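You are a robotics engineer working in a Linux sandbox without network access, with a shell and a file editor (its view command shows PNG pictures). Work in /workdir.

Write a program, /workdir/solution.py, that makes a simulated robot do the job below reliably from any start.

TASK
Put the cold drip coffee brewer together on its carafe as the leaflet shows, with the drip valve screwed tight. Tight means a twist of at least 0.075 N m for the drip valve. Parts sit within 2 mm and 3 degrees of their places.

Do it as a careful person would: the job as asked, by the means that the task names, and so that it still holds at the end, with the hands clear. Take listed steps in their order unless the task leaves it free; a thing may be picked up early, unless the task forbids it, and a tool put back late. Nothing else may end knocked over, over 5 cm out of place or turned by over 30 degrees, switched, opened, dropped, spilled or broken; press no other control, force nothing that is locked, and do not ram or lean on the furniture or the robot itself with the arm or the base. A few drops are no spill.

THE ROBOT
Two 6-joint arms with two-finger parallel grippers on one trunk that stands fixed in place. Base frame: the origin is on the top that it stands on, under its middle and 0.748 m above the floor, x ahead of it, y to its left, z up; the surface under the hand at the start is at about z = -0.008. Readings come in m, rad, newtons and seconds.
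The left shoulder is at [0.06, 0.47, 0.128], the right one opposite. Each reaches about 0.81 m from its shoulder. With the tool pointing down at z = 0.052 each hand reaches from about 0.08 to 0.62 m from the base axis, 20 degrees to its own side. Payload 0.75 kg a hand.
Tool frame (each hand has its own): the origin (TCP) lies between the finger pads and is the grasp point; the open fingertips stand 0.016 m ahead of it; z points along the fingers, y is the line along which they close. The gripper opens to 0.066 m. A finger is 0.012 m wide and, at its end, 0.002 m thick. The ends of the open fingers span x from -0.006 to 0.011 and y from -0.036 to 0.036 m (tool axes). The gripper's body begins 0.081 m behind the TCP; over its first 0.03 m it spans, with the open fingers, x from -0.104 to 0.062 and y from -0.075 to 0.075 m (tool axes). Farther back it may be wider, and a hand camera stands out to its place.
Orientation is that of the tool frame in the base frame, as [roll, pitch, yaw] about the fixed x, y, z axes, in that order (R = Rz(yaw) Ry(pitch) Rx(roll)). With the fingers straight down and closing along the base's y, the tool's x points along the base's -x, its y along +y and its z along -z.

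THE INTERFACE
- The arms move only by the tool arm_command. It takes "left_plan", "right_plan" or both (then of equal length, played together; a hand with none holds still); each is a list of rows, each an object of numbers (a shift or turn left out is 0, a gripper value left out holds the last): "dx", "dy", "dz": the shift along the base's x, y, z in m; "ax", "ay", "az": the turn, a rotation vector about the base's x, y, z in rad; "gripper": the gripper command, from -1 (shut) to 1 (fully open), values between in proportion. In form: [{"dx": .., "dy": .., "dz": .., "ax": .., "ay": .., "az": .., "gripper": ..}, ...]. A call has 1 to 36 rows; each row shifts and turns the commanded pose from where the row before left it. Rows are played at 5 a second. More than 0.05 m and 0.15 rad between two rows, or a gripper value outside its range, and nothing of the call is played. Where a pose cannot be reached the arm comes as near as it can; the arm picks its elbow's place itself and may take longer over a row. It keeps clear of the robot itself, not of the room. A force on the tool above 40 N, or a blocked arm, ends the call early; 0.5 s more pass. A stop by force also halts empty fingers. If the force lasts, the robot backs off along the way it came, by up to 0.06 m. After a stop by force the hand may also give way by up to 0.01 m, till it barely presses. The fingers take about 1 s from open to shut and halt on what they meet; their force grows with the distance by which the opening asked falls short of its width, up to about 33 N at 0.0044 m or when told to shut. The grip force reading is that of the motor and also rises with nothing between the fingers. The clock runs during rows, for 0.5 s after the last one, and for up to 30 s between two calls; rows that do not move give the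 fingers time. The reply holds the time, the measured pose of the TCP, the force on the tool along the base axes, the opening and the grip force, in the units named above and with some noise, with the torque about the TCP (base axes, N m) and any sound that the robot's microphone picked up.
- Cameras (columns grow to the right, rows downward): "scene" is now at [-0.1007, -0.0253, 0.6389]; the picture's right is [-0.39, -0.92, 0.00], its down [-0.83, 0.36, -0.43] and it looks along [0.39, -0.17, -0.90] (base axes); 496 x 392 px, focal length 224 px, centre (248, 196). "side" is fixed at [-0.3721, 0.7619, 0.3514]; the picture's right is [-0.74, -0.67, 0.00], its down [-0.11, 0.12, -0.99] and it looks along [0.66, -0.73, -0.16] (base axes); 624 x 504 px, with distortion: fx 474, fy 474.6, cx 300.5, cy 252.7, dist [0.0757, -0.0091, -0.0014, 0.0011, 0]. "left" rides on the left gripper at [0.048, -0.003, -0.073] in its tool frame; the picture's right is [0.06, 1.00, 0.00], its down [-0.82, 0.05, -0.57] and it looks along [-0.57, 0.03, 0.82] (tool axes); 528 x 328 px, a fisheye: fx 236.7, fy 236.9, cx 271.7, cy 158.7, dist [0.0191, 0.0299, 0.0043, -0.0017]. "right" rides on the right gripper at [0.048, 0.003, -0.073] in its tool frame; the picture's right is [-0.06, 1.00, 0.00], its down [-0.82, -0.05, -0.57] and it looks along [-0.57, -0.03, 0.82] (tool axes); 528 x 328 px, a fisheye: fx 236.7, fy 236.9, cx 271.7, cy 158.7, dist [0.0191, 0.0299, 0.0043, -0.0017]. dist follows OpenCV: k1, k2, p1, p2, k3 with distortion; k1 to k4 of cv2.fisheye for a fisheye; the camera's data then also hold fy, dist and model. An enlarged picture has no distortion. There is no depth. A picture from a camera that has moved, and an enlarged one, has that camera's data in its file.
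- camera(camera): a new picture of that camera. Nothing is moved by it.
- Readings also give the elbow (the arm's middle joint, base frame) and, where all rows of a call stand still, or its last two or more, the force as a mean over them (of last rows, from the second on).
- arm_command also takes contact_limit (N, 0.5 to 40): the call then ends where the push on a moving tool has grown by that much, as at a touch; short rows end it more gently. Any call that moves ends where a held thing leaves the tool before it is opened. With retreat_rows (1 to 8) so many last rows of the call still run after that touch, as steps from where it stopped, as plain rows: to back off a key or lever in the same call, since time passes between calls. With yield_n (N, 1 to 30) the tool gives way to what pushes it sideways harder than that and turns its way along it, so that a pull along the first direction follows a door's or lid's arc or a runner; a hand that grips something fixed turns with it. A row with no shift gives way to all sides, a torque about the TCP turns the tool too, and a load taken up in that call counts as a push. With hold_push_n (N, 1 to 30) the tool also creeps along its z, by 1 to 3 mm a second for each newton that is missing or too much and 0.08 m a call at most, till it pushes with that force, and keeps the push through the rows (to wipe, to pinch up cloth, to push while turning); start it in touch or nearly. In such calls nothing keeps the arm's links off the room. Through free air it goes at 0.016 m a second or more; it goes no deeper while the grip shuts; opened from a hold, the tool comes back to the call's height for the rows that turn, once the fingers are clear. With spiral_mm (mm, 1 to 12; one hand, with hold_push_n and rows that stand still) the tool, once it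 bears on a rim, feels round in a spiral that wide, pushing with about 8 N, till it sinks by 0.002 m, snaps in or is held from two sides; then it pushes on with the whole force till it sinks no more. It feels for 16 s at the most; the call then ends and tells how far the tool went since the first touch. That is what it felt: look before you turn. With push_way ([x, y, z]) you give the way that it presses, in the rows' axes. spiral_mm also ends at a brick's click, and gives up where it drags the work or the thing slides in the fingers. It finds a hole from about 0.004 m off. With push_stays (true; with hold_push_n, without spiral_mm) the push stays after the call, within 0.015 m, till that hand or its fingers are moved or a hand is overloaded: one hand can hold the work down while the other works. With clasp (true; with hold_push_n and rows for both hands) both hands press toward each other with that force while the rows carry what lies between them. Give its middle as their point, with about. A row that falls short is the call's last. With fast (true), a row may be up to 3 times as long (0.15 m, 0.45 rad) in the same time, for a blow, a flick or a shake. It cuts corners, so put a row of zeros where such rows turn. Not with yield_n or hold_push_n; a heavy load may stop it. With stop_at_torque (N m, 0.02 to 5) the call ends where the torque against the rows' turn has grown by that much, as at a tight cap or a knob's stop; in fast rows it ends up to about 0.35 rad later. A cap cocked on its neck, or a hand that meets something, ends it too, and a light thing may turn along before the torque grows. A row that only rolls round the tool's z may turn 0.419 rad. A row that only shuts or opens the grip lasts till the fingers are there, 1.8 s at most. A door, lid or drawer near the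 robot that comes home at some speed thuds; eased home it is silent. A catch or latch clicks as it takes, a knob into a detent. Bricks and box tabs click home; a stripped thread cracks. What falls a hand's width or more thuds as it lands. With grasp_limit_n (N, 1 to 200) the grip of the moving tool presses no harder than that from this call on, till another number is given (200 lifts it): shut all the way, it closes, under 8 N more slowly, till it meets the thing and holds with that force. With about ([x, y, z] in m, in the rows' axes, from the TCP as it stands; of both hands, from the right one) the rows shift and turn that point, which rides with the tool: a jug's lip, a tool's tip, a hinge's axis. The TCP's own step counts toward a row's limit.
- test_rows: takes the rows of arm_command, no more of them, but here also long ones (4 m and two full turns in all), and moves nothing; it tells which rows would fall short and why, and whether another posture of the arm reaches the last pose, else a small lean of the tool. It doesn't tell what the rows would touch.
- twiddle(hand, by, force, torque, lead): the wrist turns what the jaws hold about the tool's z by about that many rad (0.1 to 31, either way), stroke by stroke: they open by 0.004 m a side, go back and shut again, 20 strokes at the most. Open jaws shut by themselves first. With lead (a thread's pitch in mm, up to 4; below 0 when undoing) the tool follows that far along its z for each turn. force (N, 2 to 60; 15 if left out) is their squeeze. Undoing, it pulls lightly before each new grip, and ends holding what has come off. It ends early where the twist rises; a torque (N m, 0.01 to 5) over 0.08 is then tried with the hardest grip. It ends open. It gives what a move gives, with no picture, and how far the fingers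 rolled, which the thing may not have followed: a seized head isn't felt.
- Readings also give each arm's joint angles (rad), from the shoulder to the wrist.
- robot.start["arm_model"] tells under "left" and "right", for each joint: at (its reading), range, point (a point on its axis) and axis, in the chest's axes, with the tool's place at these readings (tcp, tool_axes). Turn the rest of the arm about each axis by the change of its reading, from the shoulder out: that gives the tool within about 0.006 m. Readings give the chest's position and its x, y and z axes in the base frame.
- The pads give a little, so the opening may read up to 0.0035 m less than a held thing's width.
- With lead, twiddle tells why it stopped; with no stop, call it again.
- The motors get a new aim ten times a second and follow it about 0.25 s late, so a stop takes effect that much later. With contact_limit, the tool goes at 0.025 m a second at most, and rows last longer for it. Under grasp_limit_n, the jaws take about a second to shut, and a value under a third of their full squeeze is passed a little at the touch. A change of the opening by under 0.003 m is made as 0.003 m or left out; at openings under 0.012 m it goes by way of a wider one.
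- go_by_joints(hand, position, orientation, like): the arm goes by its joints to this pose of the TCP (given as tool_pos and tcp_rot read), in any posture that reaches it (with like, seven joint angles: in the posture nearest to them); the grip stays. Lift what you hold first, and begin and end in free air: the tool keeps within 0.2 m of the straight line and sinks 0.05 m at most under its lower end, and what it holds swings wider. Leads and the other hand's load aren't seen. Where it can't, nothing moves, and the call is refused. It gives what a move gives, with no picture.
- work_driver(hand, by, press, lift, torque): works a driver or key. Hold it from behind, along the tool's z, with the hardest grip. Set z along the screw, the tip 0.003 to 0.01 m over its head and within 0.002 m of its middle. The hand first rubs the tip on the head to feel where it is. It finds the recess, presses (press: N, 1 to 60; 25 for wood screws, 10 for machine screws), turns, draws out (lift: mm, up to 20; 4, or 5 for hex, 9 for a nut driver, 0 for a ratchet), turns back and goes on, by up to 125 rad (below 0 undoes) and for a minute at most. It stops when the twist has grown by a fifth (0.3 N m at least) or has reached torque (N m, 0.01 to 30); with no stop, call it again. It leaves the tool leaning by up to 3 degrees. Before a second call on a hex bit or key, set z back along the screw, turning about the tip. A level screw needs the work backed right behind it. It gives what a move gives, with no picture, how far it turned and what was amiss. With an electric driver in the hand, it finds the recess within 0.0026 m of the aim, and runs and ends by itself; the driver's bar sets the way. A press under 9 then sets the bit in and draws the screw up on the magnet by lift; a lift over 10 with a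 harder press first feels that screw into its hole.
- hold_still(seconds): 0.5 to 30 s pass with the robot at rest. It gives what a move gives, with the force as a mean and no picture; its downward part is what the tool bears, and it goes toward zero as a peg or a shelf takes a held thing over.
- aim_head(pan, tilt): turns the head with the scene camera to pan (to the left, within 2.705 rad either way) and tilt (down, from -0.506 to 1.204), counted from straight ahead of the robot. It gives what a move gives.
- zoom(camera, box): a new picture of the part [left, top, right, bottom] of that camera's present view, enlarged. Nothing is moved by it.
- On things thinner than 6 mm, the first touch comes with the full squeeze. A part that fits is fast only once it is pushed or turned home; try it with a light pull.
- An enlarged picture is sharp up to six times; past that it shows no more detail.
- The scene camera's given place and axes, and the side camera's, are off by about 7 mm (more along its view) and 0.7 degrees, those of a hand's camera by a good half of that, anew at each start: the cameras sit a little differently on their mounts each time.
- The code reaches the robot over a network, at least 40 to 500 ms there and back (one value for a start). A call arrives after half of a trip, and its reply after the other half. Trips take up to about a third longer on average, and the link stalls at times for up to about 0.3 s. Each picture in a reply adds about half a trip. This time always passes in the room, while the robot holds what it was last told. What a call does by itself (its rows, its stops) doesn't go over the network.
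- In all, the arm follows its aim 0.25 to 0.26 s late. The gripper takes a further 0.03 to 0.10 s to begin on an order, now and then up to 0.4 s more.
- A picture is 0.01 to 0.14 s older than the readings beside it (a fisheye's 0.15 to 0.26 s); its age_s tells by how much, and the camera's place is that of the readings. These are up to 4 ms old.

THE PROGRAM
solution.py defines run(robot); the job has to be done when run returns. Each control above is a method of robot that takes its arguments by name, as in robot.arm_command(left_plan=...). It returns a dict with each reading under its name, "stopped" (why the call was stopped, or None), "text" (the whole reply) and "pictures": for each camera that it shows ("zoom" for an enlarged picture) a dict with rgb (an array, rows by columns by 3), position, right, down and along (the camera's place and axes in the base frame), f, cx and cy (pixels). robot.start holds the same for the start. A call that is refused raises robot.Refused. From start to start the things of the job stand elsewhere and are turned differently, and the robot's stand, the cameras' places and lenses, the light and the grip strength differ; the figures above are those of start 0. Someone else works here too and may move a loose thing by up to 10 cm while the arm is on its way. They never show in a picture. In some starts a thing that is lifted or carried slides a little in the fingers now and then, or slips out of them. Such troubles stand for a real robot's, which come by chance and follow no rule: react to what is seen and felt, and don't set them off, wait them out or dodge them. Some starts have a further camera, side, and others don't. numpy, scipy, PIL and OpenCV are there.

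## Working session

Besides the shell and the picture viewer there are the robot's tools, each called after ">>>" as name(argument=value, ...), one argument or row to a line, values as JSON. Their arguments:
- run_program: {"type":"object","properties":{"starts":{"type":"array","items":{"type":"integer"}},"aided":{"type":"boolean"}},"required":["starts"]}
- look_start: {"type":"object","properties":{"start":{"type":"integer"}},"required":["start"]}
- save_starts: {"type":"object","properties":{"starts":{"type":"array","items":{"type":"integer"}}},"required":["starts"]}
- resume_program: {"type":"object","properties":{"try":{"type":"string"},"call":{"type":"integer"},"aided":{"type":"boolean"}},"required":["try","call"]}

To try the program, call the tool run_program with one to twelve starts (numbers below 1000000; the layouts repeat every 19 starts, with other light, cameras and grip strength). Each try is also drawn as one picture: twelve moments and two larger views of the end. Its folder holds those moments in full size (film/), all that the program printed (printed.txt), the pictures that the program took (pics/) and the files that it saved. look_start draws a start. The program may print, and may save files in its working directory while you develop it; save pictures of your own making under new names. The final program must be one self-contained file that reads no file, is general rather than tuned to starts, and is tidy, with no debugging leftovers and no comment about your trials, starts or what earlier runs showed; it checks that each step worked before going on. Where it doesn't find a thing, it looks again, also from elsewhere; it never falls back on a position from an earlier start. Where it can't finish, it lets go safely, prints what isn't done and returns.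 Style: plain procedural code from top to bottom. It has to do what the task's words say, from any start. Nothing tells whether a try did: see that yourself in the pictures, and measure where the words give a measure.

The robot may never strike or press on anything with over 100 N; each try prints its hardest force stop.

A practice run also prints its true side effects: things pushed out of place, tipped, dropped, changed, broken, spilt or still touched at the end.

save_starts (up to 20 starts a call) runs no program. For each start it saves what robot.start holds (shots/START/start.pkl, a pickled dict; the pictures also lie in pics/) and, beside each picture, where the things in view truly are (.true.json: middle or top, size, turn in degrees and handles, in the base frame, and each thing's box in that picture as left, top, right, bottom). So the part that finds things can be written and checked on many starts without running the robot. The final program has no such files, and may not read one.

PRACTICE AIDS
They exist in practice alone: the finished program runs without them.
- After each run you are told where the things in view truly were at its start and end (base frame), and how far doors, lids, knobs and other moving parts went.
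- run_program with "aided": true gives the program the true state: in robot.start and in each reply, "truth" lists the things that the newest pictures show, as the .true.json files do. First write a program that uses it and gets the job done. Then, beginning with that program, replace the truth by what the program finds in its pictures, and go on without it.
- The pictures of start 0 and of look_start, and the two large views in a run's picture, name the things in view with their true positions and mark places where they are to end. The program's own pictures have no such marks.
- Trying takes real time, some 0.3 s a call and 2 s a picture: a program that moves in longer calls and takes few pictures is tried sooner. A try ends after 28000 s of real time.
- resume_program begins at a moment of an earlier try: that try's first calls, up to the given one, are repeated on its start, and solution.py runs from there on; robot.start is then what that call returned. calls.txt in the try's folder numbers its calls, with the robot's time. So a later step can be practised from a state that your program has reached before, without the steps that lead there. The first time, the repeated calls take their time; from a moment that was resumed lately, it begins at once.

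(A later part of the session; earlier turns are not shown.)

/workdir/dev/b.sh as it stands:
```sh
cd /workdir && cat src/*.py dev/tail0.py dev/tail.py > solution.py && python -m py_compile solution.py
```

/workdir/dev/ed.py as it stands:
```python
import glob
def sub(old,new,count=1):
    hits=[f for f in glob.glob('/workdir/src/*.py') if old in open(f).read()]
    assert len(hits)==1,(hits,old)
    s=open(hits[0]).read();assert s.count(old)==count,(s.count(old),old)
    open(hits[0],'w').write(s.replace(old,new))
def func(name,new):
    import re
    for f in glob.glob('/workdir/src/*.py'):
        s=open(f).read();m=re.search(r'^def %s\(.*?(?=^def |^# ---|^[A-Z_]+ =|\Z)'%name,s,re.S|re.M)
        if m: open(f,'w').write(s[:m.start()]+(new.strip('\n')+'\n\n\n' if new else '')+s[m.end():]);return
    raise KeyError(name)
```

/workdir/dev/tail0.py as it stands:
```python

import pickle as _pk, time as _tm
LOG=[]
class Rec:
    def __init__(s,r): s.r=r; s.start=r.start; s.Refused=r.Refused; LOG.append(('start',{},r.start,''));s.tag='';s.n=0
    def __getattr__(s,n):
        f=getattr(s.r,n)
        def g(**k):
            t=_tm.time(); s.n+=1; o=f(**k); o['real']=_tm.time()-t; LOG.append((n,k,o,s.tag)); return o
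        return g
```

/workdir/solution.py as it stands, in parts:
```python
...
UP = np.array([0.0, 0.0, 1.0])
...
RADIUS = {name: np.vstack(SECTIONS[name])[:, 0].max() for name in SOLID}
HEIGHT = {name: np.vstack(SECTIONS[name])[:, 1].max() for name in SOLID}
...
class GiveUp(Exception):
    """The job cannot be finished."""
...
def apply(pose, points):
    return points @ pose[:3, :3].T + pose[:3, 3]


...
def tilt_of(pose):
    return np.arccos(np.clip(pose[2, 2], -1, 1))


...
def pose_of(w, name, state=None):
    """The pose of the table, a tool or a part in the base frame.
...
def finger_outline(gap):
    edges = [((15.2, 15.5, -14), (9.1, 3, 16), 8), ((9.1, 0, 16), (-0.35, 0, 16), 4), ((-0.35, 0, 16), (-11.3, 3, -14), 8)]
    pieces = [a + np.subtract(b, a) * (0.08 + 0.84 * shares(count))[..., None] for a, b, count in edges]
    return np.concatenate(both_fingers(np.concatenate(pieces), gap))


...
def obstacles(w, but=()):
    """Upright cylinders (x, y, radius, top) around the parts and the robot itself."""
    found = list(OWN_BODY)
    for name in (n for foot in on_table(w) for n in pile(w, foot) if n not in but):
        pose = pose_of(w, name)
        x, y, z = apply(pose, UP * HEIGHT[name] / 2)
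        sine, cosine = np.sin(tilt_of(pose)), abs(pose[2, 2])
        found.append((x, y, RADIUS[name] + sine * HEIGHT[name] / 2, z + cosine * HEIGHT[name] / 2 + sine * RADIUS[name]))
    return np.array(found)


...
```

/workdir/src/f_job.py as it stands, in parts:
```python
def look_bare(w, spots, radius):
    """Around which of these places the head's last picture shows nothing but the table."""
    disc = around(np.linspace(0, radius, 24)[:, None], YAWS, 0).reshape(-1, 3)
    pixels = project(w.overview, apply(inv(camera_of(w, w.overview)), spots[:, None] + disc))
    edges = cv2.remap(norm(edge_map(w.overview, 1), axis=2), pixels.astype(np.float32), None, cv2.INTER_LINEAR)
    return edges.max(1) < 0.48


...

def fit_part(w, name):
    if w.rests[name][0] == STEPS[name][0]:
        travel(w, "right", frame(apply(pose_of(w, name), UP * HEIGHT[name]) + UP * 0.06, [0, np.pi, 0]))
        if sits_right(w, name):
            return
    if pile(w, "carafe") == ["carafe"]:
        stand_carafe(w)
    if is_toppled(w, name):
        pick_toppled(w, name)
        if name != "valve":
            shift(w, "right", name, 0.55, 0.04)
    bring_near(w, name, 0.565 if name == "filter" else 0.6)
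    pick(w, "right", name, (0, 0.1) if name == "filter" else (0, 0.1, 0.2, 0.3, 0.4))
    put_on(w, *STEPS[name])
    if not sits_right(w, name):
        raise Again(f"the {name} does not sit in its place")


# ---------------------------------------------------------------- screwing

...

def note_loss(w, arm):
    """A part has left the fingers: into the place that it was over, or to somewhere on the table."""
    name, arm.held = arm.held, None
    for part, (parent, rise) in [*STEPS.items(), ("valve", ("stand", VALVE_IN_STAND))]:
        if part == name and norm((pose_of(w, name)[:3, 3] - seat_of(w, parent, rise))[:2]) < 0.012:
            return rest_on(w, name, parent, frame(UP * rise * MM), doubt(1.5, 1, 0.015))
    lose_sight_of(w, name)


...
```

```bash
cd /workdir/dev; python - <<'E'
from ed import *
sub('''def look_bare(w, spots, radius):''','''# ---------------------------------------------------------------- moving parts about the table

def look_bare(w, spots, radius):''')
s=open('/workdir/src/f_job.py').read()
a=s.index('def fit_part');b=s.index('# ---------------------------------------------------------------- screwing')
fp=s[a:b];s=s[:a]+s[b:]
fp=fp.replace('''def fit_part(w, name):
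''','''def fit_part(w, name):
    """Does one step of the leaflet, going on from wherever an earlier attempt has left the part."""
''')
s=s.replace('def note_loss(',fp+'def note_loss(')
open('/workdir/src/f_job.py','w').write(s)
sub('''        sine, cosine = np.sin(tilt_of(pose)), abs(pose[2, 2])
        found.append((x, y, RADIUS[name] + sine * HEIGHT[name] / 2, z + cosine * HEIGHT[name] / 2 + sine * RADIUS[name]))
''','''        sine, cosine = np.sin(tilt_of(pose)), abs(pose[2, 2])
        found.append((x, y, RADIUS[name] + sine * half, z + cosine * half + sine * RADIUS[name]))
''')
sub('''        pose = pose_of(w, name)
        x, y, z = apply(pose, UP * HEIGHT[name] / 2)
''','''        pose, half = pose_of(w, name), HEIGHT[name] / 2
        x, y, z = apply(pose, UP * half)
''')
sub('''    edges = [((15.2, 15.5, -14), (9.1, 3, 16), 8), ((9.1, 0, 16), (-0.35, 0, 16), 4), ((-0.35, 0, 16), (-11.3, 3, -14), 8)]
''','''    edges = [((15.2, 15.5, -14), (9.1, 3, 16), 8), ((9.1, 0, 16), (-0.35, 0, 16), 4),
             ((-0.35, 0, 16), (-11.3, 3, -14), 8)]
''')
E
cd /workdir; cat > dev/final.sh <<'E'
cd /workdir; python - <<'P'
import glob
open('solution.py','w').write('\n\n\n'.join(open(f).read().strip('\n') for f in sorted(glob.glob('src/*.py')))+'\n')
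P
python -m py_compile solution.py
E
sh dev/final.sh; awk 'length>120{print FILENAME":"FNR": "length}' solution.py; wc solution.py; python -m pyflakes solution.py; python - <<'E'
import ast,re
s=open('/workdir/solution.py').read();t=ast.parse(s)
names=[n.name for n in t.body if isinstance(n,ast.FunctionDef)]+[x.id for n in t.body if isinstance(n,ast.Assign) for x in ast.walk(n.targets[0]) if isinstance(x,ast.Name)]
print([n for n in names if len(re.findall(r'\b%s\b'%n,s))<2], [n for n in set(names) if names.count(n)>1])
for f in ast.walk(t):
    if isinstance(f,ast.FunctionDef):
        st={x.id for x in ast.walk(f) if isinstance(x,ast.Name) and isinstance(x.ctx,ast.Store)}|{a.arg for a in f.args.args};ld={x.id for x in ast.walk(f) if isinstance(x,ast.Name) and isinstance(x.ctx,ast.Load)}
        if st-ld-{'_'}: print(f.name,st-ld)
E
rm -rf src_v3; cp -r src src_v3
```

```text
 1373  8498 62449 solution.py
[] []
python3.13: No module named pyflakes
```

>>> run_program(
  starts=[36,38,39,40,41,42,43,44,45,46,47,48],
)

```text
start 36: the program ran to its end; ended at 855 s after 436 calls; force stops 0; side effects: none; picture: runs/032_start36/film.png
truly, at the start (base frame, m): glass carafe middle [0.275, 0.007, 0.042], turned -64.0 degrees; wooden collar middle [0.152, 0.163, 0.011], turned 80.0 degrees; grounds basket middle [0.373, 0.121, 0.026], turned 84.0 degrees; mesh filter middle [0.478, 0.141, 0.019], turned -71.0 degrees; drip spreader middle [0.415, -0.007, 0.008], turned -101.0 degrees; drip tank middle [0.27, -0.194, 0.052], turned -162.0 degrees; wooden tank lid middle [0.399, -0.1, 0.012], turned 114.0 degrees; drip valve middle [0.376, -0.216, 0.055], turned 91.0 degrees; ball top middle [0.399, 0.274, 0.024], turned 90.0 degrees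; small orange button middle [0.31, 0.281, 0.012], turned 90.0 degrees; valve stand middle [0.377, -0.216, 0.022], turned -89.0 degrees; small black button middle [0.249, 0.282, 0.012], turned 90.0 degrees; dust washer middle [0.4, 0.34, 0.02], turned 90.0 degrees; small black button middle [0.311, 0.342, 0.012], turned 90.0 degrees; peg board middle [0.4, 0.338, 0.012], turned -90.0 degrees; small orange button middle [0.25, 0.343, 0.012], turned 90.0 degrees
truly, at the end (base frame, m): glass carafe middle [0.131, -0.139, 0.042], turned -55.0 degrees; wooden collar middle [0.132, -0.139, 0.088], turned 33.0 degrees; grounds basket middle [0.132, -0.139, 0.077], turned 6.0 degrees; mesh filter middle [0.132, -0.138, 0.073], turned -102.0 degrees; drip spreader middle [0.133, -0.138, 0.105], turned -80.0 degrees; drip tank middle [0.133, -0.138, 0.143], turned -140.0 degrees; wooden tank lid middle [0.133, -0.138, 0.202], turned 60.0 degrees; drip valve middle [0.133, -0.138, 0.183], turned 33.0 degrees; small black button middle [0.25, 0.404, 0.012], turned 90.0 degrees; small black button middle [0.311, 0.403, 0.012], turned 90.0 degrees; small orange button middle [0.25, 0.343, 0.012], turned 90.0 degrees; small black button middle [0.311, 0.342, 0.012], turned 90.0 degrees; shaft sleeve middle [0.4, 0.398, 0.022], turned 90.0 degrees; arcade stick case middle [0.337, 0.603, 0.045], turned -90.0 degrees; tea set leaflet middle [0.45, -0.613, 0.132], turned -90.0 degrees; small black button middle [0.249, 0.282, 0.012], turned 90.0 degrees
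The brewer is put together and its valve is tight.

start 38: the program ran to its end; ended at 705 s after 443 calls; force stops 0; side effects: none; picture: runs/032_start38/film.png
truly, at the start (base frame, m): glass carafe middle [0.133, -0.227, 0.04], turned -19.0 degrees; wooden collar middle [0.184, -0.097, 0.009], turned 153.0 degrees; grounds basket middle [0.292, -0.099, 0.024], turned 164.0 degrees; mesh filter middle [0.335, 0.04, 0.018], turned 157.0 degrees; drip spreader middle [0.444, 0.006, 0.006], turned -74.0 degrees; drip tank middle [0.319, -0.276, 0.051], turned -141.0 degrees; wooden tank lid middle [0.191, -0.365, 0.011], turned 86.0 degrees; drip valve middle [0.352, -0.43, 0.053], turned 57.0 degrees; arcade stick case middle [0.361, 0.508, 0.043], turned -96.0 degrees; valve stand middle [0.353, -0.431, 0.02], turned -123.0 degrees; shaft sleeve middle [0.405, 0.297, 0.02], turned 84.0 degrees; small black button middle [0.317, 0.312, 0.01], turned 84.0 degrees; arcade stick leaflet middle [0.663, 0.477, 0.13], turned -96.0 degrees; small black button middle [0.256, 0.318, 0.01], turned 84.0 degrees; brewer leaflet middle [0.59, -0.215, 0.13], turned -96.0 degrees; dust washer middle [0.399, 0.24, 0.019], turned 84.0 degrees
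truly, at the end (base frame, m): glass carafe middle [0.135, -0.228, 0.04], turned -22.0 degrees; wooden collar middle [0.135, -0.228, 0.086], turned 150.0 degrees; grounds basket middle [0.136, -0.228, 0.075], turned -133.0 degrees; mesh filter middle [0.135, -0.227, 0.072], turned 166.0 degrees; drip spreader middle [0.136, -0.227, 0.104], turned -57.0 degrees; drip tank middle [0.136, -0.227, 0.142], turned -122.0 degrees; wooden tank lid middle [0.136, -0.227, 0.201], turned 141.0 degrees; drip valve middle [0.136, -0.227, 0.181], turned -15.0 degrees; arcade stick case middle [0.361, 0.508, 0.043], turned -96.0 degrees; valve stand middle [0.352, -0.43, 0.02], turned -123.0 degrees; small black button middle [0.256, 0.318, 0.01], turned 84.0 degrees; small black button middle [0.317, 0.312, 0.01], turned 84.0 degrees; tea set leaflet middle [0.36, -0.713, 0.13], turned -96.0 degrees; small orange button middle [0.25, 0.257, 0.01], turned 84.0 degrees; shaft sleeve middle [0.405, 0.297, 0.02], turned 84.0 degrees; small black button middle [0.311, 0.251, 0.01], turned 84.0 degrees
The brewer is put together and its valve is tight.

start 39: the program ran to its end; ended at 611 s after 355 calls; force stops 0; side effects: wj basket is still touched; picture: runs/032_start39/film.png
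truly, at the start (base frame, m): glass carafe middle [0.302, -0.255, 0.04], turned 84.0 degrees; wooden collar middle [0.238, -0.096, 0.009], turned -61.0 degrees; grounds basket middle [0.362, -0.151, 0.023], turned 119.0 degrees; mesh filter middle [0.373, 0.045, 0.017], turned -122.0 degrees; drip spreader middle [0.388, -0.063, 0.006], turned 115.0 degrees; drip tank middle [0.188, -0.223, 0.05], turned -110.0 degrees; wooden tank lid middle [0.027, -0.163, 0.01], turned -34.0 degrees; drip valve middle [0.271, -0.466, 0.053], turned 93.0 degrees; arcade stick case middle [0.411, 0.461, 0.043], turned -104.0 degrees; small black button middle [0.339, 0.273, 0.01], turned 76.0 degrees; small black button middle [0.28, 0.287, 0.01], turned 76.0 degrees; shaft sleeve middle [0.424, 0.246, 0.02], turned 76.0 degrees; small black button middle [0.324, 0.213, 0.01], turned 76.0 degrees; valve stand middle [0.272, -0.466, 0.02], turned -87.0 degrees; arcade stick leaflet middle [0.705, 0.388, 0.13], turned -104.0 degrees; small orange button middle [0.265, 0.228, 0.01], turned 76.0 degrees
truly, at the end (base frame, m): glass carafe middle [0.302, -0.255, 0.04], turned 84.0 degrees; wooden collar middle [0.302, -0.255, 0.086], turned -83.0 degrees; grounds basket middle [0.241, -0.486, 0.283], turned 47.0 degrees; mesh filter middle [0.241, -0.485, 0.28], turned 159.0 degrees; drip spreader middle [0.388, -0.063, 0.006], turned 115.0 degrees; drip tank middle [0.188, -0.223, 0.05], turned -110.0 degrees; wooden tank lid middle [0.027, -0.163, 0.01], turned -34.0 degrees; drip valve middle [0.271, -0.466, 0.053], turned 93.0 degrees; valve stand middle [0.272, -0.466, 0.02], turned -87.0 degrees; arcade stick case middle [0.411, 0.461, 0.043], turned -104.0 degrees;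 small black button middle [0.28, 0.287, 0.01], turned 76.0 degrees; small black button middle [0.339, 0.273, 0.01], turned 76.0 degrees; tea set leaflet middle [0.238, -0.748, 0.13], turned -104.0 degrees; small orange button middle [0.265, 0.228, 0.01], turned 76.0 degrees; small black button middle [0.324, 0.213, 0.01], turned 76.0 degrees; shaft sleeve middle [0.424, 0.246, 0.02], turned 76.0 degrees
Not done: fit the filter, fit the spreader, fit the tank, fit the lid, fit the valve, screw the valve tight (the right hand does not see the parts where the head saw them).

start 40: the program ran to its end; ended at 844 s after 441 calls; force stops 0; side effects: none; picture: runs/032_start40/film.png
truly, at the start (base frame, m): glass carafe middle [0.373, -0.097, 0.036], turned 129.0 degrees; wooden collar middle [0.253, 0.038, 0.005], turned -109.0 degrees; grounds basket middle [0.441, 0.026, 0.02], turned 142.0 degrees; mesh filter middle [0.145, 0.18, 0.014], turned 52.0 degrees; drip spreader middle [0.348, 0.144, 0.002], turned 22.0 degrees; drip tank middle [0.42, -0.253, 0.047], turned -100.0 degrees; wooden tank lid middle [0.14, -0.138, 0.007], turned -71.0 degrees; drip valve middle [0.25, -0.282, 0.049], turned 81.0 degrees; ball top middle [0.428, 0.253, 0.018], turned 86.0 degrees; small orange button middle [0.339, 0.267, 0.006], turned 86.0 degrees; small black button middle [0.279, 0.271, 0.006], turned 86.0 degrees; small black button middle [0.344, 0.327, 0.006], turned 86.0 degrees; valve stand middle [0.251, -0.282, 0.016], turned -99.0 degrees; dust washer middle [0.432, 0.319, 0.015], turned 86.0 degrees; small orange button middle [0.283, 0.332, 0.006], turned 86.0 degrees; peg board middle [0.432, 0.317, 0.006], turned -94.0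 degrees
truly, at the end (base frame, m): glass carafe middle [0.275, -0.161, 0.036], turned 132.0 degrees; wooden collar middle [0.275, -0.16, 0.082], turned -95.0 degrees; grounds basket middle [0.276, -0.161, 0.071], turned -35.0 degrees; mesh filter middle [0.275, -0.16, 0.068], turned -6.0 degrees; drip spreader middle [0.276, -0.16, 0.1], turned -64.0 degrees; drip tank middle [0.276, -0.16, 0.138], turned 141.0 degrees; wooden tank lid middle [0.276, -0.161, 0.197], turned -82.0 degrees; drip valve middle [0.276, -0.16, 0.177], turned 22.0 degrees; small black button middle [0.287, 0.393, 0.006], turned 86.0 degrees; small black button middle [0.348, 0.388, 0.006], turned 86.0 degrees; small orange button middle [0.283, 0.332, 0.006], turned 86.0 degrees; tea set leaflet middle [0.422, -0.635, 0.126], turned -94.0 degrees; small black button middle [0.344, 0.327, 0.006], turned 86.0 degrees; arcade stick case middle [0.387, 0.586, 0.039], turned -94.0 degrees; shaft sleeve middle [0.437, 0.377, 0.016], turned 86.0 degrees; small black button middle [0.279, 0.271, 0.006], turned 86.0 degrees
The brewer is put together and its valve is tight.

start 41: the program ran to its end; ended at 611 s after 368 calls; force stops 0; side effects: none; picture: runs/032_start41/film.png
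truly, at the start (base frame, m): glass carafe middle [0.343, 0.034, 0.041], turned -132.0 degrees; wooden collar middle [0.107, 0.099, 0.01], turned -92.0 degrees; grounds basket middle [0.25, -0.087, 0.025], turned 64.0 degrees; mesh filter middle [0.205, 0.195, 0.019], turned 172.0 degrees; drip spreader middle [0.133, -0.013, 0.007], turned 99.0 degrees; drip tank middle [0.407, -0.326, 0.052], turned 76.0 degrees; wooden tank lid middle [0.314, -0.173, 0.012], turned -8.0 degrees; drip valve middle [0.268, -0.31, 0.054], turned 116.0 degrees; tea set leaflet middle [0.434, -0.636, 0.131], turned -88.0 degrees; ball top middle [0.345, 0.248, 0.023], turned 92.0 degrees; small orange button middle [0.256, 0.252, 0.011], turned 92.0 degrees; valve stand middle [0.269, -0.31, 0.021], turned -64.0 degrees; brewer leaflet middle [0.564, -0.099, 0.131], turned -85.0 degrees; dust washer middle [0.343, 0.314, 0.02], turned 92.0 degrees; small black button middle [0.195, 0.25, 0.011], turned 92.0 degrees; peg board middle [0.343, 0.312, 0.011], turned -88.0 degrees
truly, at the end (base frame, m): glass carafe middle [0.135, -0.154, 0.041], turned -169.0 degrees; wooden collar middle [0.135, -0.153, 0.087], turned 104.0 degrees; grounds basket middle [0.135, -0.153, 0.076], turned 81.0 degrees; mesh filter middle [0.135, -0.153, 0.073], turned 168.0 degrees; drip spreader middle [0.135, -0.154, 0.105], turned 175.0 degrees; drip tank middle [0.135, -0.153, 0.143], turned -71.0 degrees; wooden tank lid middle [0.135, -0.152, 0.202], turned -53.0 degrees; drip valve middle [0.135, -0.153, 0.182], turned 81.0 degrees; small black button middle [0.252, 0.374, 0.011], turned 92.0 degrees; arcade stick case middle [0.269, 0.575, 0.044], turned -88.0 degrees; small black button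 middle [0.191, 0.372, 0.011], turned 92.0 degrees; shaft sleeve middle [0.341, 0.372, 0.021], turned 92.0 degrees; small black button middle [0.254, 0.313, 0.011], turned 92.0 degrees; tea set leaflet middle [0.434, -0.636, 0.131], turned -88.0 degrees; small orange button middle [0.193, 0.311, 0.011], turned 92.0 degrees; dust washer middle [0.343, 0.314, 0.02], turned 92.0 degrees
The brewer is put together and its valve is tight.

start 42: the program ran to its end; ended at 680 s after 406 calls; force stops 0; side effects: none; picture: runs/032_start42/film.png
truly, at the start (base frame, m): glass carafe middle [0.221, -0.065, 0.038], turned 18.0 degrees; wooden collar middle [0.174, -0.255, 0.007], turned -137.0 degrees; grounds basket middle [0.143, 0.063, 0.022], turned 151.0 degrees; mesh filter middle [0.406, 0.013, 0.016], turned -133.0 degrees; drip spreader middle [0.255, 0.05, 0.004], turned 111.0 degrees; drip tank middle [0.351, -0.083, 0.049], turned -13.0 degrees; wooden tank lid middle [0.409, -0.288, 0.009], turned 93.0 degrees; drip valve middle [0.284, -0.271, 0.051], turned 92.0 degrees; valve stand middle [0.285, -0.271, 0.018], turned -88.0 degrees; brewer leaflet middle [0.561, 0.014, 0.128], turned -97.0 degrees; ball top middle [0.392, 0.287, 0.02], turned 87.0 degrees; small orange button middle [0.303, 0.299, 0.008], turned 87.0 degrees; small black button middle [0.242, 0.302, 0.008], turned 87.0 degrees; dust washer middle [0.396, 0.353, 0.017], turned 87.0 degrees; small black button middle [0.307, 0.36, 0.008], turned 87.0 degrees; peg board middle [0.395, 0.351, 0.008], turned -93.0 degrees
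truly, at the end (base frame, m): glass carafe middle [0.119, -0.117, 0.038], turned 35.0 degrees; wooden collar middle [0.119, -0.117, 0.084], turned -69.0 degrees; grounds basket middle [0.119, -0.117, 0.073], turned -70.0 degrees; mesh filter middle [0.119, -0.117, 0.07], turned 16.0 degrees; drip spreader middle [0.12, -0.117, 0.102], turned -41.0 degrees; drip tank middle [0.12, -0.116, 0.14], turned 15.0 degrees; wooden tank lid middle [0.12, -0.116, 0.199], turned 34.0 degrees; drip valve middle [0.12, -0.116, 0.179], turned 132.0 degrees; small black button middle [0.249, 0.424, 0.008], turned 87.0 degrees; tea set leaflet middle [0.401, -0.601, 0.128], turned -93.0 degrees; small black button middle [0.31, 0.421, 0.008], turned 87.0 degrees; small orange button middle [0.246, 0.363, 0.008], turned 87.0 degrees; small black button middle [0.307, 0.36, 0.008], turned 87.0 degrees; shaft sleeve middle [0.399, 0.411, 0.018], turned 87.0 degrees; small black button middle [0.242, 0.302, 0.008], turned 87.0 degrees; arcade stick case middle [0.345, 0.619, 0.041], turned -93.0 degrees
The brewer is put together and its valve is tight.

start 43: the program ran to its end; ended at 528 s after 316 calls; force stops 0; side effects: wj basket is still touched; picture: runs/032_start43/film.png
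truly, at the start (base frame, m): glass carafe middle [0.312, -0.39, 0.041], turned -135.0 degrees; wooden collar middle [0.203, 0.032, 0.01], turned -24.0 degrees; grounds basket middle [0.203, -0.081, 0.025], turned 48.0 degrees; mesh filter middle [0.179, 0.14, 0.019], turned 116.0 degrees; drip spreader middle [0.283, -0.16, 0.007], turned 66.0 degrees; drip tank middle [0.415, -0.056, 0.052], turned -5.0 degrees; wooden tank lid middle [0.129, -0.25, 0.012], turned -57.0 degrees; drip valve middle [0.171, -0.366, 0.054], turned 56.0 degrees; arcade stick case middle [0.401, 0.487, 0.044], turned -103.0 degrees; small black button middle [0.333, 0.297, 0.011], turned 77.0 degrees; shaft sleeve middle [0.419, 0.273, 0.021], turned 77.0 degrees; small black button middle [0.274, 0.311, 0.011], turned 77.0 degrees; small black button middle [0.32, 0.238, 0.011], turned 77.0 degrees; dust washer middle [0.406, 0.216, 0.02], turned 77.0 degrees; small orange button middle [0.26, 0.251, 0.011], turned 77.0 degrees; arcade stick leaflet middle [0.697, 0.42, 0.131], turned -103.0 degrees
truly, at the end (base frame, m): glass carafe middle [0.311, -0.39, 0.041], turned -135.0 degrees; wooden collar middle [0.312, -0.389, 0.087], turned -61.0 degrees; grounds basket middle [0.248, -0.467, 0.26], turned -44.0 degrees; mesh filter middle [0.247, -0.468, 0.256], turned -7.0 degrees; drip spreader middle [0.283, -0.16, 0.007], turned 66.0 degrees; drip tank middle [0.415, -0.056, 0.052], turned -5.0 degrees; wooden tank lid middle [0.129, -0.25, 0.012], turned -57.0 degrees; drip valve middle [0.171, -0.366, 0.054], turned 56.0 degrees; valve stand middle [0.172, -0.366, 0.021], turned -124.0 degrees; arcade stick case middle [0.401, 0.487, 0.044], turned -103.0 degrees; small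 black button middle [0.274, 0.311, 0.011], turned 77.0 degrees; tea set leaflet middle [0.254, -0.725, 0.131], turned -103.0 degrees; small black button middle [0.333, 0.297, 0.011], turned 77.0 degrees; small orange button middle [0.26, 0.251, 0.011], turned 77.0 degrees; small black button middle [0.32, 0.238, 0.011], turned 77.0 degrees; shaft sleeve middle [0.419, 0.273, 0.021], turned 77.0 degrees
Not done: fit the filter, fit the spreader, fit the tank, fit the lid, fit the valve, screw the valve tight (I cannot find the filter).

start 44: the program ran to its end; ended at 666 s after 388 calls; force stops 0; side effects: none; picture: runs/032_start44/film.png
truly, at the start (base frame, m): glass carafe middle [0.28, -0.02, 0.041], turned 92.0 degrees; wooden collar middle [0.41, 0.118, 0.01], turned 136.0 degrees; grounds basket middle [0.376, -0.04, 0.025], turned -84.0 degrees; mesh filter middle [0.192, 0.047, 0.018], turned 167.0 degrees; drip spreader middle [0.218, 0.155, 0.007], turned -177.0 degrees; drip tank middle [0.324, -0.161, 0.051], turned -169.0 degrees; wooden tank lid middle [0.203, -0.156, 0.011], turned -2.0 degrees; drip valve middle [0.412, -0.267, 0.054], turned 84.0 degrees; valve stand middle [0.413, -0.267, 0.021], turned -96.0 degrees; ball top middle [0.386, 0.299, 0.023], turned 90.0 degrees; small orange button middle [0.297, 0.306, 0.011], turned 90.0 degrees; small black button middle [0.236, 0.306, 0.011], turned 90.0 degrees; brewer leaflet middle [0.591, -0.058, 0.131], turned -91.0 degrees; dust washer middle [0.386, 0.365, 0.019], turned 90.0 degrees; small black button middle [0.297, 0.367, 0.011], turned 90.0 degrees; peg board middle [0.386, 0.363, 0.011], turned -90.0 degrees
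truly, at the end (base frame, m): glass carafe middle [0.255, -0.282, 0.041], turned 68.0 degrees; wooden collar middle [0.254, -0.282, 0.087], turned -30.0 degrees; grounds basket middle [0.254, -0.282, 0.076], turned -130.0 degrees; mesh filter middle [0.254, -0.282, 0.072], turned 131.0 degrees; drip spreader middle [0.255, -0.282, 0.104], turned 68.0 degrees; drip tank middle [0.255, -0.282, 0.142], turned 110.0 degrees; wooden tank lid middle [0.255, -0.282, 0.201], turned -103.0 degrees; drip valve middle [0.255, -0.282, 0.182], turned -96.0 degrees; small black button middle [0.236, 0.428, 0.011], turned 90.0 degrees; small black button middle [0.297, 0.428, 0.011], turned 90.0 degrees; small orange button middle [0.236, 0.367, 0.011], turned 90.0 degrees; tea set leaflet middle [0.443, -0.587, 0.131], turned -90.0 degrees; small black button middle [0.297, 0.367, 0.011], turned 90.0 degrees; shaft sleeve middle [0.386, 0.423, 0.021], turned 90.0 degrees; arcade stick case middle [0.322, 0.628, 0.044], turned -90.0 degrees; dust washer middle [0.386, 0.365, 0.019], turned 90.0 degrees
The brewer is put together and its valve is tight.

start 45: the program ran to its end; ended at 675 s after 396 calls; force stops 2, the hardest at 40 N; side effects: none; picture: runs/032_start45/film.png
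truly, at the start (base frame, m): glass carafe middle [0.329, 0.099, 0.033], turned 127.0 degrees; wooden collar middle [0.288, -0.154, 0.002], turned 127.0 degrees; grounds basket middle [0.429, -0.164, 0.016], turned 61.0 degrees; mesh filter middle [0.269, -0.03, 0.01], turned 115.0 degrees; drip spreader middle [0.392, -0.04, -0.001], turned 121.0 degrees; drip tank middle [0.412, -0.257, 0.043], turned 89.0 degrees; wooden tank lid middle [0.146, -0.078, 0.003], turned -162.0 degrees; drip valve middle [0.323, -0.265, 0.046], turned 116.0 degrees; valve stand middle [0.324, -0.265, 0.013], turned -64.0 degrees; ball top middle [0.378, 0.302, 0.015], turned 91.0 degrees; small orange button middle [0.289, 0.307, 0.003], turned 91.0 degrees; small black button middle [0.228, 0.307, 0.003], turned 91.0 degrees; dust washer middle [0.377, 0.368, 0.011], turned 91.0 degrees; small black button middle [0.288, 0.368, 0.003], turned 91.0 degrees; peg board middle [0.377, 0.366, 0.003], turned -89.0 degrees; brewer leaflet middle [0.599, -0.04, 0.123], turned -90.0 degrees
truly, at the end (base frame, m): glass carafe middle [0.148, -0.225, 0.033], turned 91.0 degrees; wooden collar middle [0.148, -0.225, 0.079], turned 122.0 degrees; grounds basket middle [0.147, -0.225, 0.067], turned 34.0 degrees; mesh filter middle [0.148, -0.226, 0.064], turned 91.0 degrees; drip spreader middle [0.147, -0.225, 0.096], turned -1.0 degrees; drip tank middle [0.147, -0.224, 0.134], turned -151.0 degrees; wooden tank lid middle [0.148, -0.224, 0.193], turned 23.0 degrees; drip valve middle [0.147, -0.224, 0.174], turned -65.0 degrees; small black button middle [0.226, 0.429, 0.003], turned 91.0 degrees; small black button middle [0.287, 0.429, 0.003], turned 91.0 degrees; tea set leaflet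 middle [0.447, -0.584, 0.123], turned -89.0 degrees; small orange button middle [0.227, 0.368, 0.003], turned 91.0 degrees; small black button middle [0.288, 0.368, 0.003], turned 91.0 degrees; shaft sleeve middle [0.376, 0.426, 0.013], turned 91.0 degrees; dust washer middle [0.377, 0.368, 0.011], turned 91.0 degrees; arcade stick case middle [0.309, 0.63, 0.036], turned -89.0 degrees
The brewer is put together and its valve is tight.

start 46: the program ran to its end; ended at 661 s after 371 calls; force stops 0; side effects: none; picture: runs/032_start46/film.png
truly, at the start (base frame, m): glass carafe middle [0.071, -0.156, 0.034], turned -63.0 degrees; wooden collar middle [0.129, 0.014, 0.003], turned -146.0 degrees; grounds basket middle [0.261, -0.035, 0.018], turned 30.0 degrees; mesh filter middle [0.31, 0.045, 0.012], turned -96.0 degrees; drip spreader middle [0.317, 0.114, 0.0], turned -96.0 degrees; drip tank middle [0.28, -0.172, 0.045], turned 37.0 degrees; wooden tank lid middle [0.406, -0.177, 0.005], turned 117.0 degrees; drip valve middle [0.319, -0.335, 0.047], turned 78.0 degrees; valve stand middle [0.32, -0.335, 0.014], turned -102.0 degrees; tea set leaflet middle [0.33, -0.627, 0.124], turned -98.0 degrees; ball top middle [0.403, 0.258, 0.016], turned 82.0 degrees; small orange button middle [0.316, 0.278, 0.004], turned 82.0 degrees; brewer leaflet middle [0.578, -0.143, 0.124], turned -99.0 degrees; small black button middle [0.256, 0.287, 0.004], turned 82.0 degrees; small black button middle [0.325, 0.338, 0.004], turned 82.0 degrees; dust washer middle [0.413, 0.323, 0.013], turned 82.0 degrees
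truly, at the end (base frame, m): glass carafe middle [0.071, -0.153, 0.034], turned -70.0 degrees; wooden collar middle [0.072, -0.152, 0.08], turned -24.0 degrees; grounds basket middle [0.072, -0.152, 0.069], turned 43.0 degrees; mesh filter middle [0.072, -0.152, 0.066], turned 157.0 degrees; drip spreader middle [0.072, -0.151, 0.098], turned -84.0 degrees; drip tank middle [0.072, -0.152, 0.136], turned 58.0 degrees; wooden tank lid middle [0.072, -0.152, 0.195], turned 38.0 degrees; drip valve middle [0.072, -0.152, 0.175], turned 39.0 degrees; tea set leaflet middle [0.33, -0.627, 0.124], turned -98.0 degrees; small black button middle [0.274, 0.408, 0.004], turned 82.0 degrees; small black button middle [0.334, 0.399, 0.004], turned 82.0 degrees; small orange button middle [0.265, 0.347, 0.004], turned 82.0 degrees; small black button middle [0.325, 0.338, 0.004], turned 82.0 degrees; valve stand middle [0.32, -0.335, 0.014], turned -103.0 degrees; arcade stick case middle [0.387, 0.593, 0.037], turned -98.0 degrees; shaft sleeve middle [0.421, 0.38, 0.014], turned 82.0 degrees
The brewer is put together and its valve is tight.

start 47: the program ran to its end; ended at 608 s after 341 calls; force stops 0; side effects: none; picture: runs/032_start47/film.png
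truly, at the start (base frame, m): glass carafe middle [0.196, -0.105, 0.033], turned 137.0 degrees; wooden collar middle [0.163, -0.249, 0.002], turned -172.0 degrees; grounds basket middle [0.308, 0.028, 0.017], turned -136.0 degrees; mesh filter middle [0.388, -0.101, 0.011], turned 97.0 degrees; drip spreader middle [0.434, 0.131, -0.001], turned 39.0 degrees; drip tank middle [0.359, -0.23, 0.044], turned 54.0 degrees; wooden tank lid middle [0.397, -0.019, 0.004], turned -171.0 degrees; drip valve middle [0.378, -0.357, 0.046], turned 54.0 degrees; ball top middle [0.401, 0.226, 0.015], turned 91.0 degrees; small orange button middle [0.312, 0.232, 0.003], turned 91.0 degrees; small black button middle [0.251, 0.231, 0.003], turned 91.0 degrees; valve stand middle [0.379, -0.358, 0.013], turned -126.0 degrees; small black button middle [0.311, 0.293, 0.003], turned 91.0 degrees; dust washer middle [0.4, 0.292, 0.012], turned 91.0 degrees; small orange button middle [0.25, 0.292, 0.003], turned 91.0 degrees; peg board middle [0.4, 0.29, 0.003], turned -89.0 degrees
truly, at the end (base frame, m): glass carafe middle [0.196, -0.105, 0.033], turned 135.0 degrees; wooden collar middle [0.198, -0.105, 0.079], turned -177.0 degrees; grounds basket middle [0.198, -0.106, 0.068], turned -139.0 degrees; mesh filter middle [0.198, -0.107, 0.065], turned 24.0 degrees; drip spreader middle [0.198, -0.106, 0.097], turned 166.0 degrees; drip tank middle [0.198, -0.105, 0.135], turned -20.0 degrees; wooden tank lid middle [0.198, -0.104, 0.194], turned -161.0 degrees; drip valve middle [0.198, -0.105, 0.174], turned 15.0 degrees; arcade stick case middle [0.331, 0.554, 0.036], turned -89.0 degrees; small black button middle [0.249, 0.353, 0.003], turned 91.0 degrees; small black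 button middle [0.31, 0.354, 0.003], turned 91.0 degrees; shaft sleeve middle [0.399, 0.35, 0.013], turned 91.0 degrees; valve stand middle [0.378, -0.358, 0.013], turned -127.0 degrees; small orange button middle [0.25, 0.292, 0.003], turned 91.0 degrees; small black button middle [0.311, 0.293, 0.003], turned 91.0 degrees; tea set leaflet middle [0.475, -0.659, 0.123], turned -89.0 degrees
The brewer is put together and its valve is tight.

start 48: the program ran to its end; ended at 582 s after 396 calls; force stops 0; side effects: none; picture: runs/032_start48/film.png
truly, at the start (base frame, m): glass carafe middle [0.409, -0.018, 0.039], turned -176.0 degrees; wooden collar middle [0.31, 0.168, 0.008], turned 73.0 degrees; grounds basket middle [0.259, -0.094, 0.023], turned 59.0 degrees; mesh filter middle [0.424, 0.104, 0.017], turned 135.0 degrees; drip spreader middle [0.265, 0.028, 0.005], turned -163.0 degrees; drip tank middle [0.357, -0.122, 0.05], turned 68.0 degrees; wooden tank lid middle [0.151, -0.146, 0.01], turned -28.0 degrees; drip valve middle [0.188, -0.293, 0.052], turned 88.0 degrees; valve stand middle [0.189, -0.293, 0.019], turned -92.0 degrees; ball top middle [0.389, 0.282, 0.021], turned 88.0 degrees; brewer leaflet middle [0.609, -0.075, 0.129], turned -92.0 degrees; small orange button middle [0.3, 0.292, 0.009], turned 88.0 degrees; small black button middle [0.239, 0.294, 0.009], turned 88.0 degrees; small black button middle [0.302, 0.353, 0.009], turned 88.0 degrees; dust washer middle [0.391, 0.348, 0.018], turned 88.0 degrees; small orange button middle [0.241, 0.355, 0.009], turned 88.0 degrees
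truly, at the end (base frame, m): glass carafe middle [0.269, -0.209, 0.039], turned 95.0 degrees; wooden collar middle [0.269, -0.211, 0.085], turned 49.0 degrees; grounds basket middle [0.276, -0.216, 0.104], turned -47.0 degrees; mesh filter middle [0.275, -0.215, 0.101], turned 9.0 degrees; drip spreader middle [0.265, 0.028, 0.005], turned -163.0 degrees; drip tank middle [0.384, -0.19, 0.05], turned 70.0 degrees; wooden tank lid middle [0.151, -0.146, 0.01], turned -28.0 degrees; drip valve middle [0.188, -0.293, 0.052], turned 88.0 degrees; small black button middle [0.243, 0.416, 0.009], turned 88.0 degrees; tea set leaflet middle [0.42, -0.605, 0.129], turned -92.0 degrees; small black button middle [0.304, 0.414, 0.009], turned 88.0 degrees; small orange button middle [0.241, 0.355, 0.009], turned 88.0 degrees; small black button middle [0.302, 0.353, 0.009], turned 88.0 degrees; shaft sleeve middle [0.393, 0.406, 0.019], turned 88.0 degrees; arcade stick case middle [0.334, 0.613, 0.042], turned -92.0 degrees; dust washer middle [0.391, 0.348, 0.018], turned 88.0 degrees
Not done: fit the filter, fit the spreader, fit the tank, fit the lid, fit the valve, screw the valve tight (I cannot find the filter).
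```

```bash
cd /workdir; ls runs/032_start39 runs/032_start39/pics | head -20; sed -n 100,104p runs/032_start39/calls.txt | cut -c1-200; grep -n -i "force\|stop" runs/032_start45/calls.txt | cut -c1-200 | head; sh dev/b.sh; cat >> solution.py <<'E'
_kt2=keep_trying
def keep_trying(w,step,*a):
    if a[:1]==('spreader',): raise GiveUp('test over')
    return _kt2(w,step,*a)
_sa=start_afresh
def start_afresh(w):
    if w.failures: raise GiveUp('test over')
    _sa(w)
E
```

```text
runs/032_start39:
calls.txt
film
film.png
pics
printed.txt
solution.py

runs/032_start39/pics:
000_left.json
000_left.png
000_right.json
000_right.png
000_scene.json
000_scene.png
000_side.json
000_side.png
007_zoom.json
007_zoom.png
008_zoom.json
100 162.7 s arm_command
101 163.8 s arm_command
102 164.8 s arm_command
103 166.0 s arm_command
104 167.4 s arm_command
```

>>> run_program(
  starts=[39,43,48,45],
  aided=true,
)

```text
start 39: the program ran to its end; ended at 344 s after 202 calls; force stops 0; side effects: wj basket is still touched; picture: runs/033_start39/film.png
truly, at the start (base frame, m): glass carafe middle [0.302, -0.255, 0.04], turned 84.0 degrees; wooden collar middle [0.238, -0.096, 0.009], turned -61.0 degrees; grounds basket middle [0.362, -0.151, 0.023], turned 119.0 degrees; mesh filter middle [0.373, 0.045, 0.017], turned -122.0 degrees; drip spreader middle [0.388, -0.063, 0.006], turned 115.0 degrees; drip tank middle [0.188, -0.223, 0.05], turned -110.0 degrees; wooden tank lid middle [0.027, -0.163, 0.01], turned -34.0 degrees; drip valve middle [0.271, -0.466, 0.053], turned 93.0 degrees; arcade stick case middle [0.411, 0.461, 0.043], turned -104.0 degrees; small black button middle [0.339, 0.273, 0.01], turned 76.0 degrees; small black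 button middle [0.28, 0.287, 0.01], turned 76.0 degrees; shaft sleeve middle [0.424, 0.246, 0.02], turned 76.0 degrees; small black button middle [0.324, 0.213, 0.01], turned 76.0 degrees; valve stand middle [0.272, -0.466, 0.02], turned -87.0 degrees; arcade stick leaflet middle [0.705, 0.388, 0.13], turned -104.0 degrees; small orange button middle [0.265, 0.228, 0.01], turned 76.0 degrees
truly, at the end (base frame, m): glass carafe middle [0.301, -0.255, 0.04], turned 84.0 degrees; wooden collar middle [0.302, -0.254, 0.086], turned -81.0 degrees; grounds basket middle [0.239, -0.474, 0.264], turned 59.0 degrees; mesh filter middle [0.239, -0.474, 0.261], turned 169.0 degrees; drip spreader middle [0.388, -0.063, 0.006], turned 115.0 degrees; drip tank middle [0.188, -0.223, 0.05], turned -110.0 degrees; wooden tank lid middle [0.027, -0.163, 0.01], turned -34.0 degrees; drip valve middle [0.271, -0.466, 0.053], turned 93.0 degrees; valve stand middle [0.272, -0.466, 0.02], turned -87.0 degrees; arcade stick case middle [0.411, 0.461, 0.043], turned -104.0 degrees; small black button middle [0.28, 0.287, 0.01], turned 76.0 degrees; tea set leaflet middle [0.238, -0.748, 0.13], turned -104.0 degrees; small black button middle [0.339, 0.273, 0.01], turned 76.0 degrees; small orange button middle [0.265, 0.228, 0.01], turned 76.0 degrees; small black button middle [0.324, 0.213, 0.01], turned 76.0 degrees; shaft sleeve middle [0.424, 0.246, 0.02], turned 76.0 degrees
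Not done: fit the filter, fit the spreader, fit the tank, fit the lid, fit the valve, screw the valve tight (test over).
real 315 s, calls 247 s

start 43: the program ran to its end; ended at 389 s after 215 calls; force stops 1, the hardest at 40 N; side effects: wj basket is still touched; picture: runs/033_start43/film.png
truly, at the start (base frame, m): glass carafe middle [0.312, -0.39, 0.041], turned -135.0 degrees; wooden collar middle [0.203, 0.032, 0.01], turned -24.0 degrees; grounds basket middle [0.203, -0.081, 0.025], turned 48.0 degrees; mesh filter middle [0.179, 0.14, 0.019], turned 116.0 degrees; drip spreader middle [0.283, -0.16, 0.007], turned 66.0 degrees; drip tank middle [0.415, -0.056, 0.052], turned -5.0 degrees; wooden tank lid middle [0.129, -0.25, 0.012], turned -57.0 degrees; drip valve middle [0.171, -0.366, 0.054], turned 56.0 degrees; arcade stick case middle [0.401, 0.487, 0.044], turned -103.0 degrees; small black button middle [0.333, 0.297, 0.011], turned 77.0 degrees; shaft sleeve middle [0.419, 0.273, 0.021], turned 77.0 degrees; small black button middle [0.274, 0.311, 0.011], turned 77.0 degrees; small black button middle [0.32, 0.238, 0.011], turned 77.0 degrees; dust washer middle [0.406, 0.216, 0.02], turned 77.0 degrees; small orange button middle [0.26, 0.251, 0.011], turned 77.0 degrees; arcade stick leaflet middle [0.697, 0.42, 0.131], turned -103.0 degrees
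truly, at the end (base frame, m): glass carafe middle [0.312, -0.39, 0.041], turned -135.0 degrees; wooden collar middle [0.313, -0.39, 0.087], turned -66.0 degrees; grounds basket middle [0.232, -0.469, 0.259], turned 28.0 degrees; mesh filter middle [0.232, -0.469, 0.256], turned 66.0 degrees; drip spreader middle [0.283, -0.16, 0.007], turned 66.0 degrees; drip tank middle [0.415, -0.056, 0.052], turned -5.0 degrees; wooden tank lid middle [0.129, -0.25, 0.012], turned -57.0 degrees; drip valve middle [0.171, -0.366, 0.054], turned 56.0 degrees; valve stand middle [0.172, -0.366, 0.021], turned -124.0 degrees; arcade stick case middle [0.401, 0.487, 0.044], turned -103.0 degrees; small black button middle [0.274, 0.311, 0.011], turned 77.0 degrees; tea set leaflet middle [0.254, -0.725, 0.131], turned -103.0 degrees; small black button middle [0.333, 0.297, 0.011], turned 77.0 degrees; small orange button middle [0.26, 0.251, 0.011], turned 77.0 degrees; small black button middle [0.32, 0.238, 0.011], turned 77.0 degrees; shaft sleeve middle [0.419, 0.273, 0.021], turned 77.0 degrees
Not done: fit the filter, fit the spreader, fit the tank, fit the lid, fit the valve, screw the valve tight (test over).
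real 355 s, calls 289 s

start 48: the program ran to its end; ended at 387 s after 238 calls; force stops 0; side effects: none; picture: runs/033_start48/film.png
truly, at the start (base frame, m): glass carafe middle [0.409, -0.018, 0.039], turned -176.0 degrees; wooden collar middle [0.31, 0.168, 0.008], turned 73.0 degrees; grounds basket middle [0.259, -0.094, 0.023], turned 59.0 degrees; mesh filter middle [0.424, 0.104, 0.017], turned 135.0 degrees; drip spreader middle [0.265, 0.028, 0.005], turned -163.0 degrees; drip tank middle [0.357, -0.122, 0.05], turned 68.0 degrees; wooden tank lid middle [0.151, -0.146, 0.01], turned -28.0 degrees; drip valve middle [0.188, -0.293, 0.052], turned 88.0 degrees; valve stand middle [0.189, -0.293, 0.019], turned -92.0 degrees; ball top middle [0.389, 0.282, 0.021], turned 88.0 degrees; brewer leaflet middle [0.609, -0.075, 0.129], turned -92.0 degrees; small orange button middle [0.3, 0.292, 0.009], turned 88.0 degrees; small black button middle [0.239, 0.294, 0.009], turned 88.0 degrees; small black button middle [0.302, 0.353, 0.009], turned 88.0 degrees; dust washer middle [0.391, 0.348, 0.018], turned 88.0 degrees; small orange button middle [0.241, 0.355, 0.009], turned 88.0 degrees
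truly, at the end (base frame, m): glass carafe middle [0.269, -0.209, 0.039], turned 92.0 degrees; wooden collar middle [0.269, -0.209, 0.085], turned -72.0 degrees; grounds basket middle [0.269, -0.209, 0.074], turned 49.0 degrees; mesh filter middle [0.269, -0.21, 0.071], turned 95.0 degrees; drip spreader middle [0.265, 0.028, 0.005], turned -163.0 degrees; drip tank middle [0.357, -0.122, 0.05], turned 68.0 degrees; wooden tank lid middle [0.151, -0.146, 0.01], turned -28.0 degrees; drip valve middle [0.188, -0.293, 0.052], turned 88.0 degrees; small black button middle [0.243, 0.416, 0.009], turned 88.0 degrees; small black button middle [0.304, 0.414, 0.009], turned 88.0 degrees; tea set leaflet middle [0.42, -0.605, 0.129], turned -92.0 degrees; small orange button middle [0.241, 0.355, 0.009], turned 88.0 degrees; small black button middle [0.302, 0.353, 0.009], turned 88.0 degrees; shaft sleeve middle [0.393, 0.406, 0.019], turned 88.0 degrees; arcade stick case middle [0.334, 0.613, 0.042], turned -92.0 degrees; dust washer middle [0.391, 0.348, 0.018], turned 88.0 degrees
Not done: fit the spreader, fit the tank, fit the lid, fit the valve, screw the valve tight (test over).
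real 324 s, calls 250 s

start 45: the program ran to its end; ended at 277 s after 178 calls; force stops 1, the hardest at 40 N; side effects: none; picture: runs/033_start45/film.png
truly, at the start (base frame, m): glass carafe middle [0.329, 0.099, 0.033], turned 127.0 degrees; wooden collar middle [0.288, -0.154, 0.002], turned 127.0 degrees; grounds basket middle [0.429, -0.164, 0.016], turned 61.0 degrees; mesh filter middle [0.269, -0.03, 0.01], turned 115.0 degrees; drip spreader middle [0.392, -0.04, -0.001], turned 121.0 degrees; drip tank middle [0.412, -0.257, 0.043], turned 89.0 degrees; wooden tank lid middle [0.146, -0.078, 0.003], turned -162.0 degrees; drip valve middle [0.323, -0.265, 0.046], turned 116.0 degrees; valve stand middle [0.324, -0.265, 0.013], turned -64.0 degrees; ball top middle [0.378, 0.302, 0.015], turned 91.0 degrees; small orange button middle [0.289, 0.307, 0.003], turned 91.0 degrees; small black button middle [0.228, 0.307, 0.003], turned 91.0 degrees; dust washer middle [0.377, 0.368, 0.011], turned 91.0 degrees; small black button middle [0.288, 0.368, 0.003], turned 91.0 degrees; peg board middle [0.377, 0.366, 0.003], turned -89.0 degrees; brewer leaflet middle [0.599, -0.04, 0.123], turned -90.0 degrees
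truly, at the end (base frame, m): glass carafe middle [0.152, -0.218, 0.033], turned 114.0 degrees; wooden collar middle [0.151, -0.218, 0.079], turned 135.0 degrees; grounds basket middle [0.152, -0.218, 0.067], turned 62.0 degrees; mesh filter middle [0.153, -0.218, 0.064], turned 115.0 degrees; drip spreader middle [0.392, -0.04, -0.001], turned 121.0 degrees; drip tank middle [0.412, -0.257, 0.043], turned 89.0 degrees; wooden tank lid middle [0.146, -0.078, 0.003], turned -162.0 degrees; drip valve middle [0.323, -0.265, 0.046], turned 116.0 degrees; small black button middle [0.226, 0.429, 0.003], turned 91.0 degrees; small black button middle [0.287, 0.429, 0.003], turned 91.0 degrees; tea set leaflet middle [0.447, -0.584, 0.123], turned -89.0 degrees; small orange button middle [0.227, 0.368, 0.003], turned 91.0 degrees; small black button middle [0.288, 0.368, 0.003], turned 91.0 degrees; shaft sleeve middle [0.376, 0.426, 0.013], turned 91.0 degrees; dust washer middle [0.377, 0.368, 0.011], turned 91.0 degrees; arcade stick case middle [0.309, 0.63, 0.036], turned -89.0 degrees
Not done: fit the spreader, fit the tank, fit the lid, fit the valve, screw the valve tight (test over).
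real 246 s, calls 196 s
```

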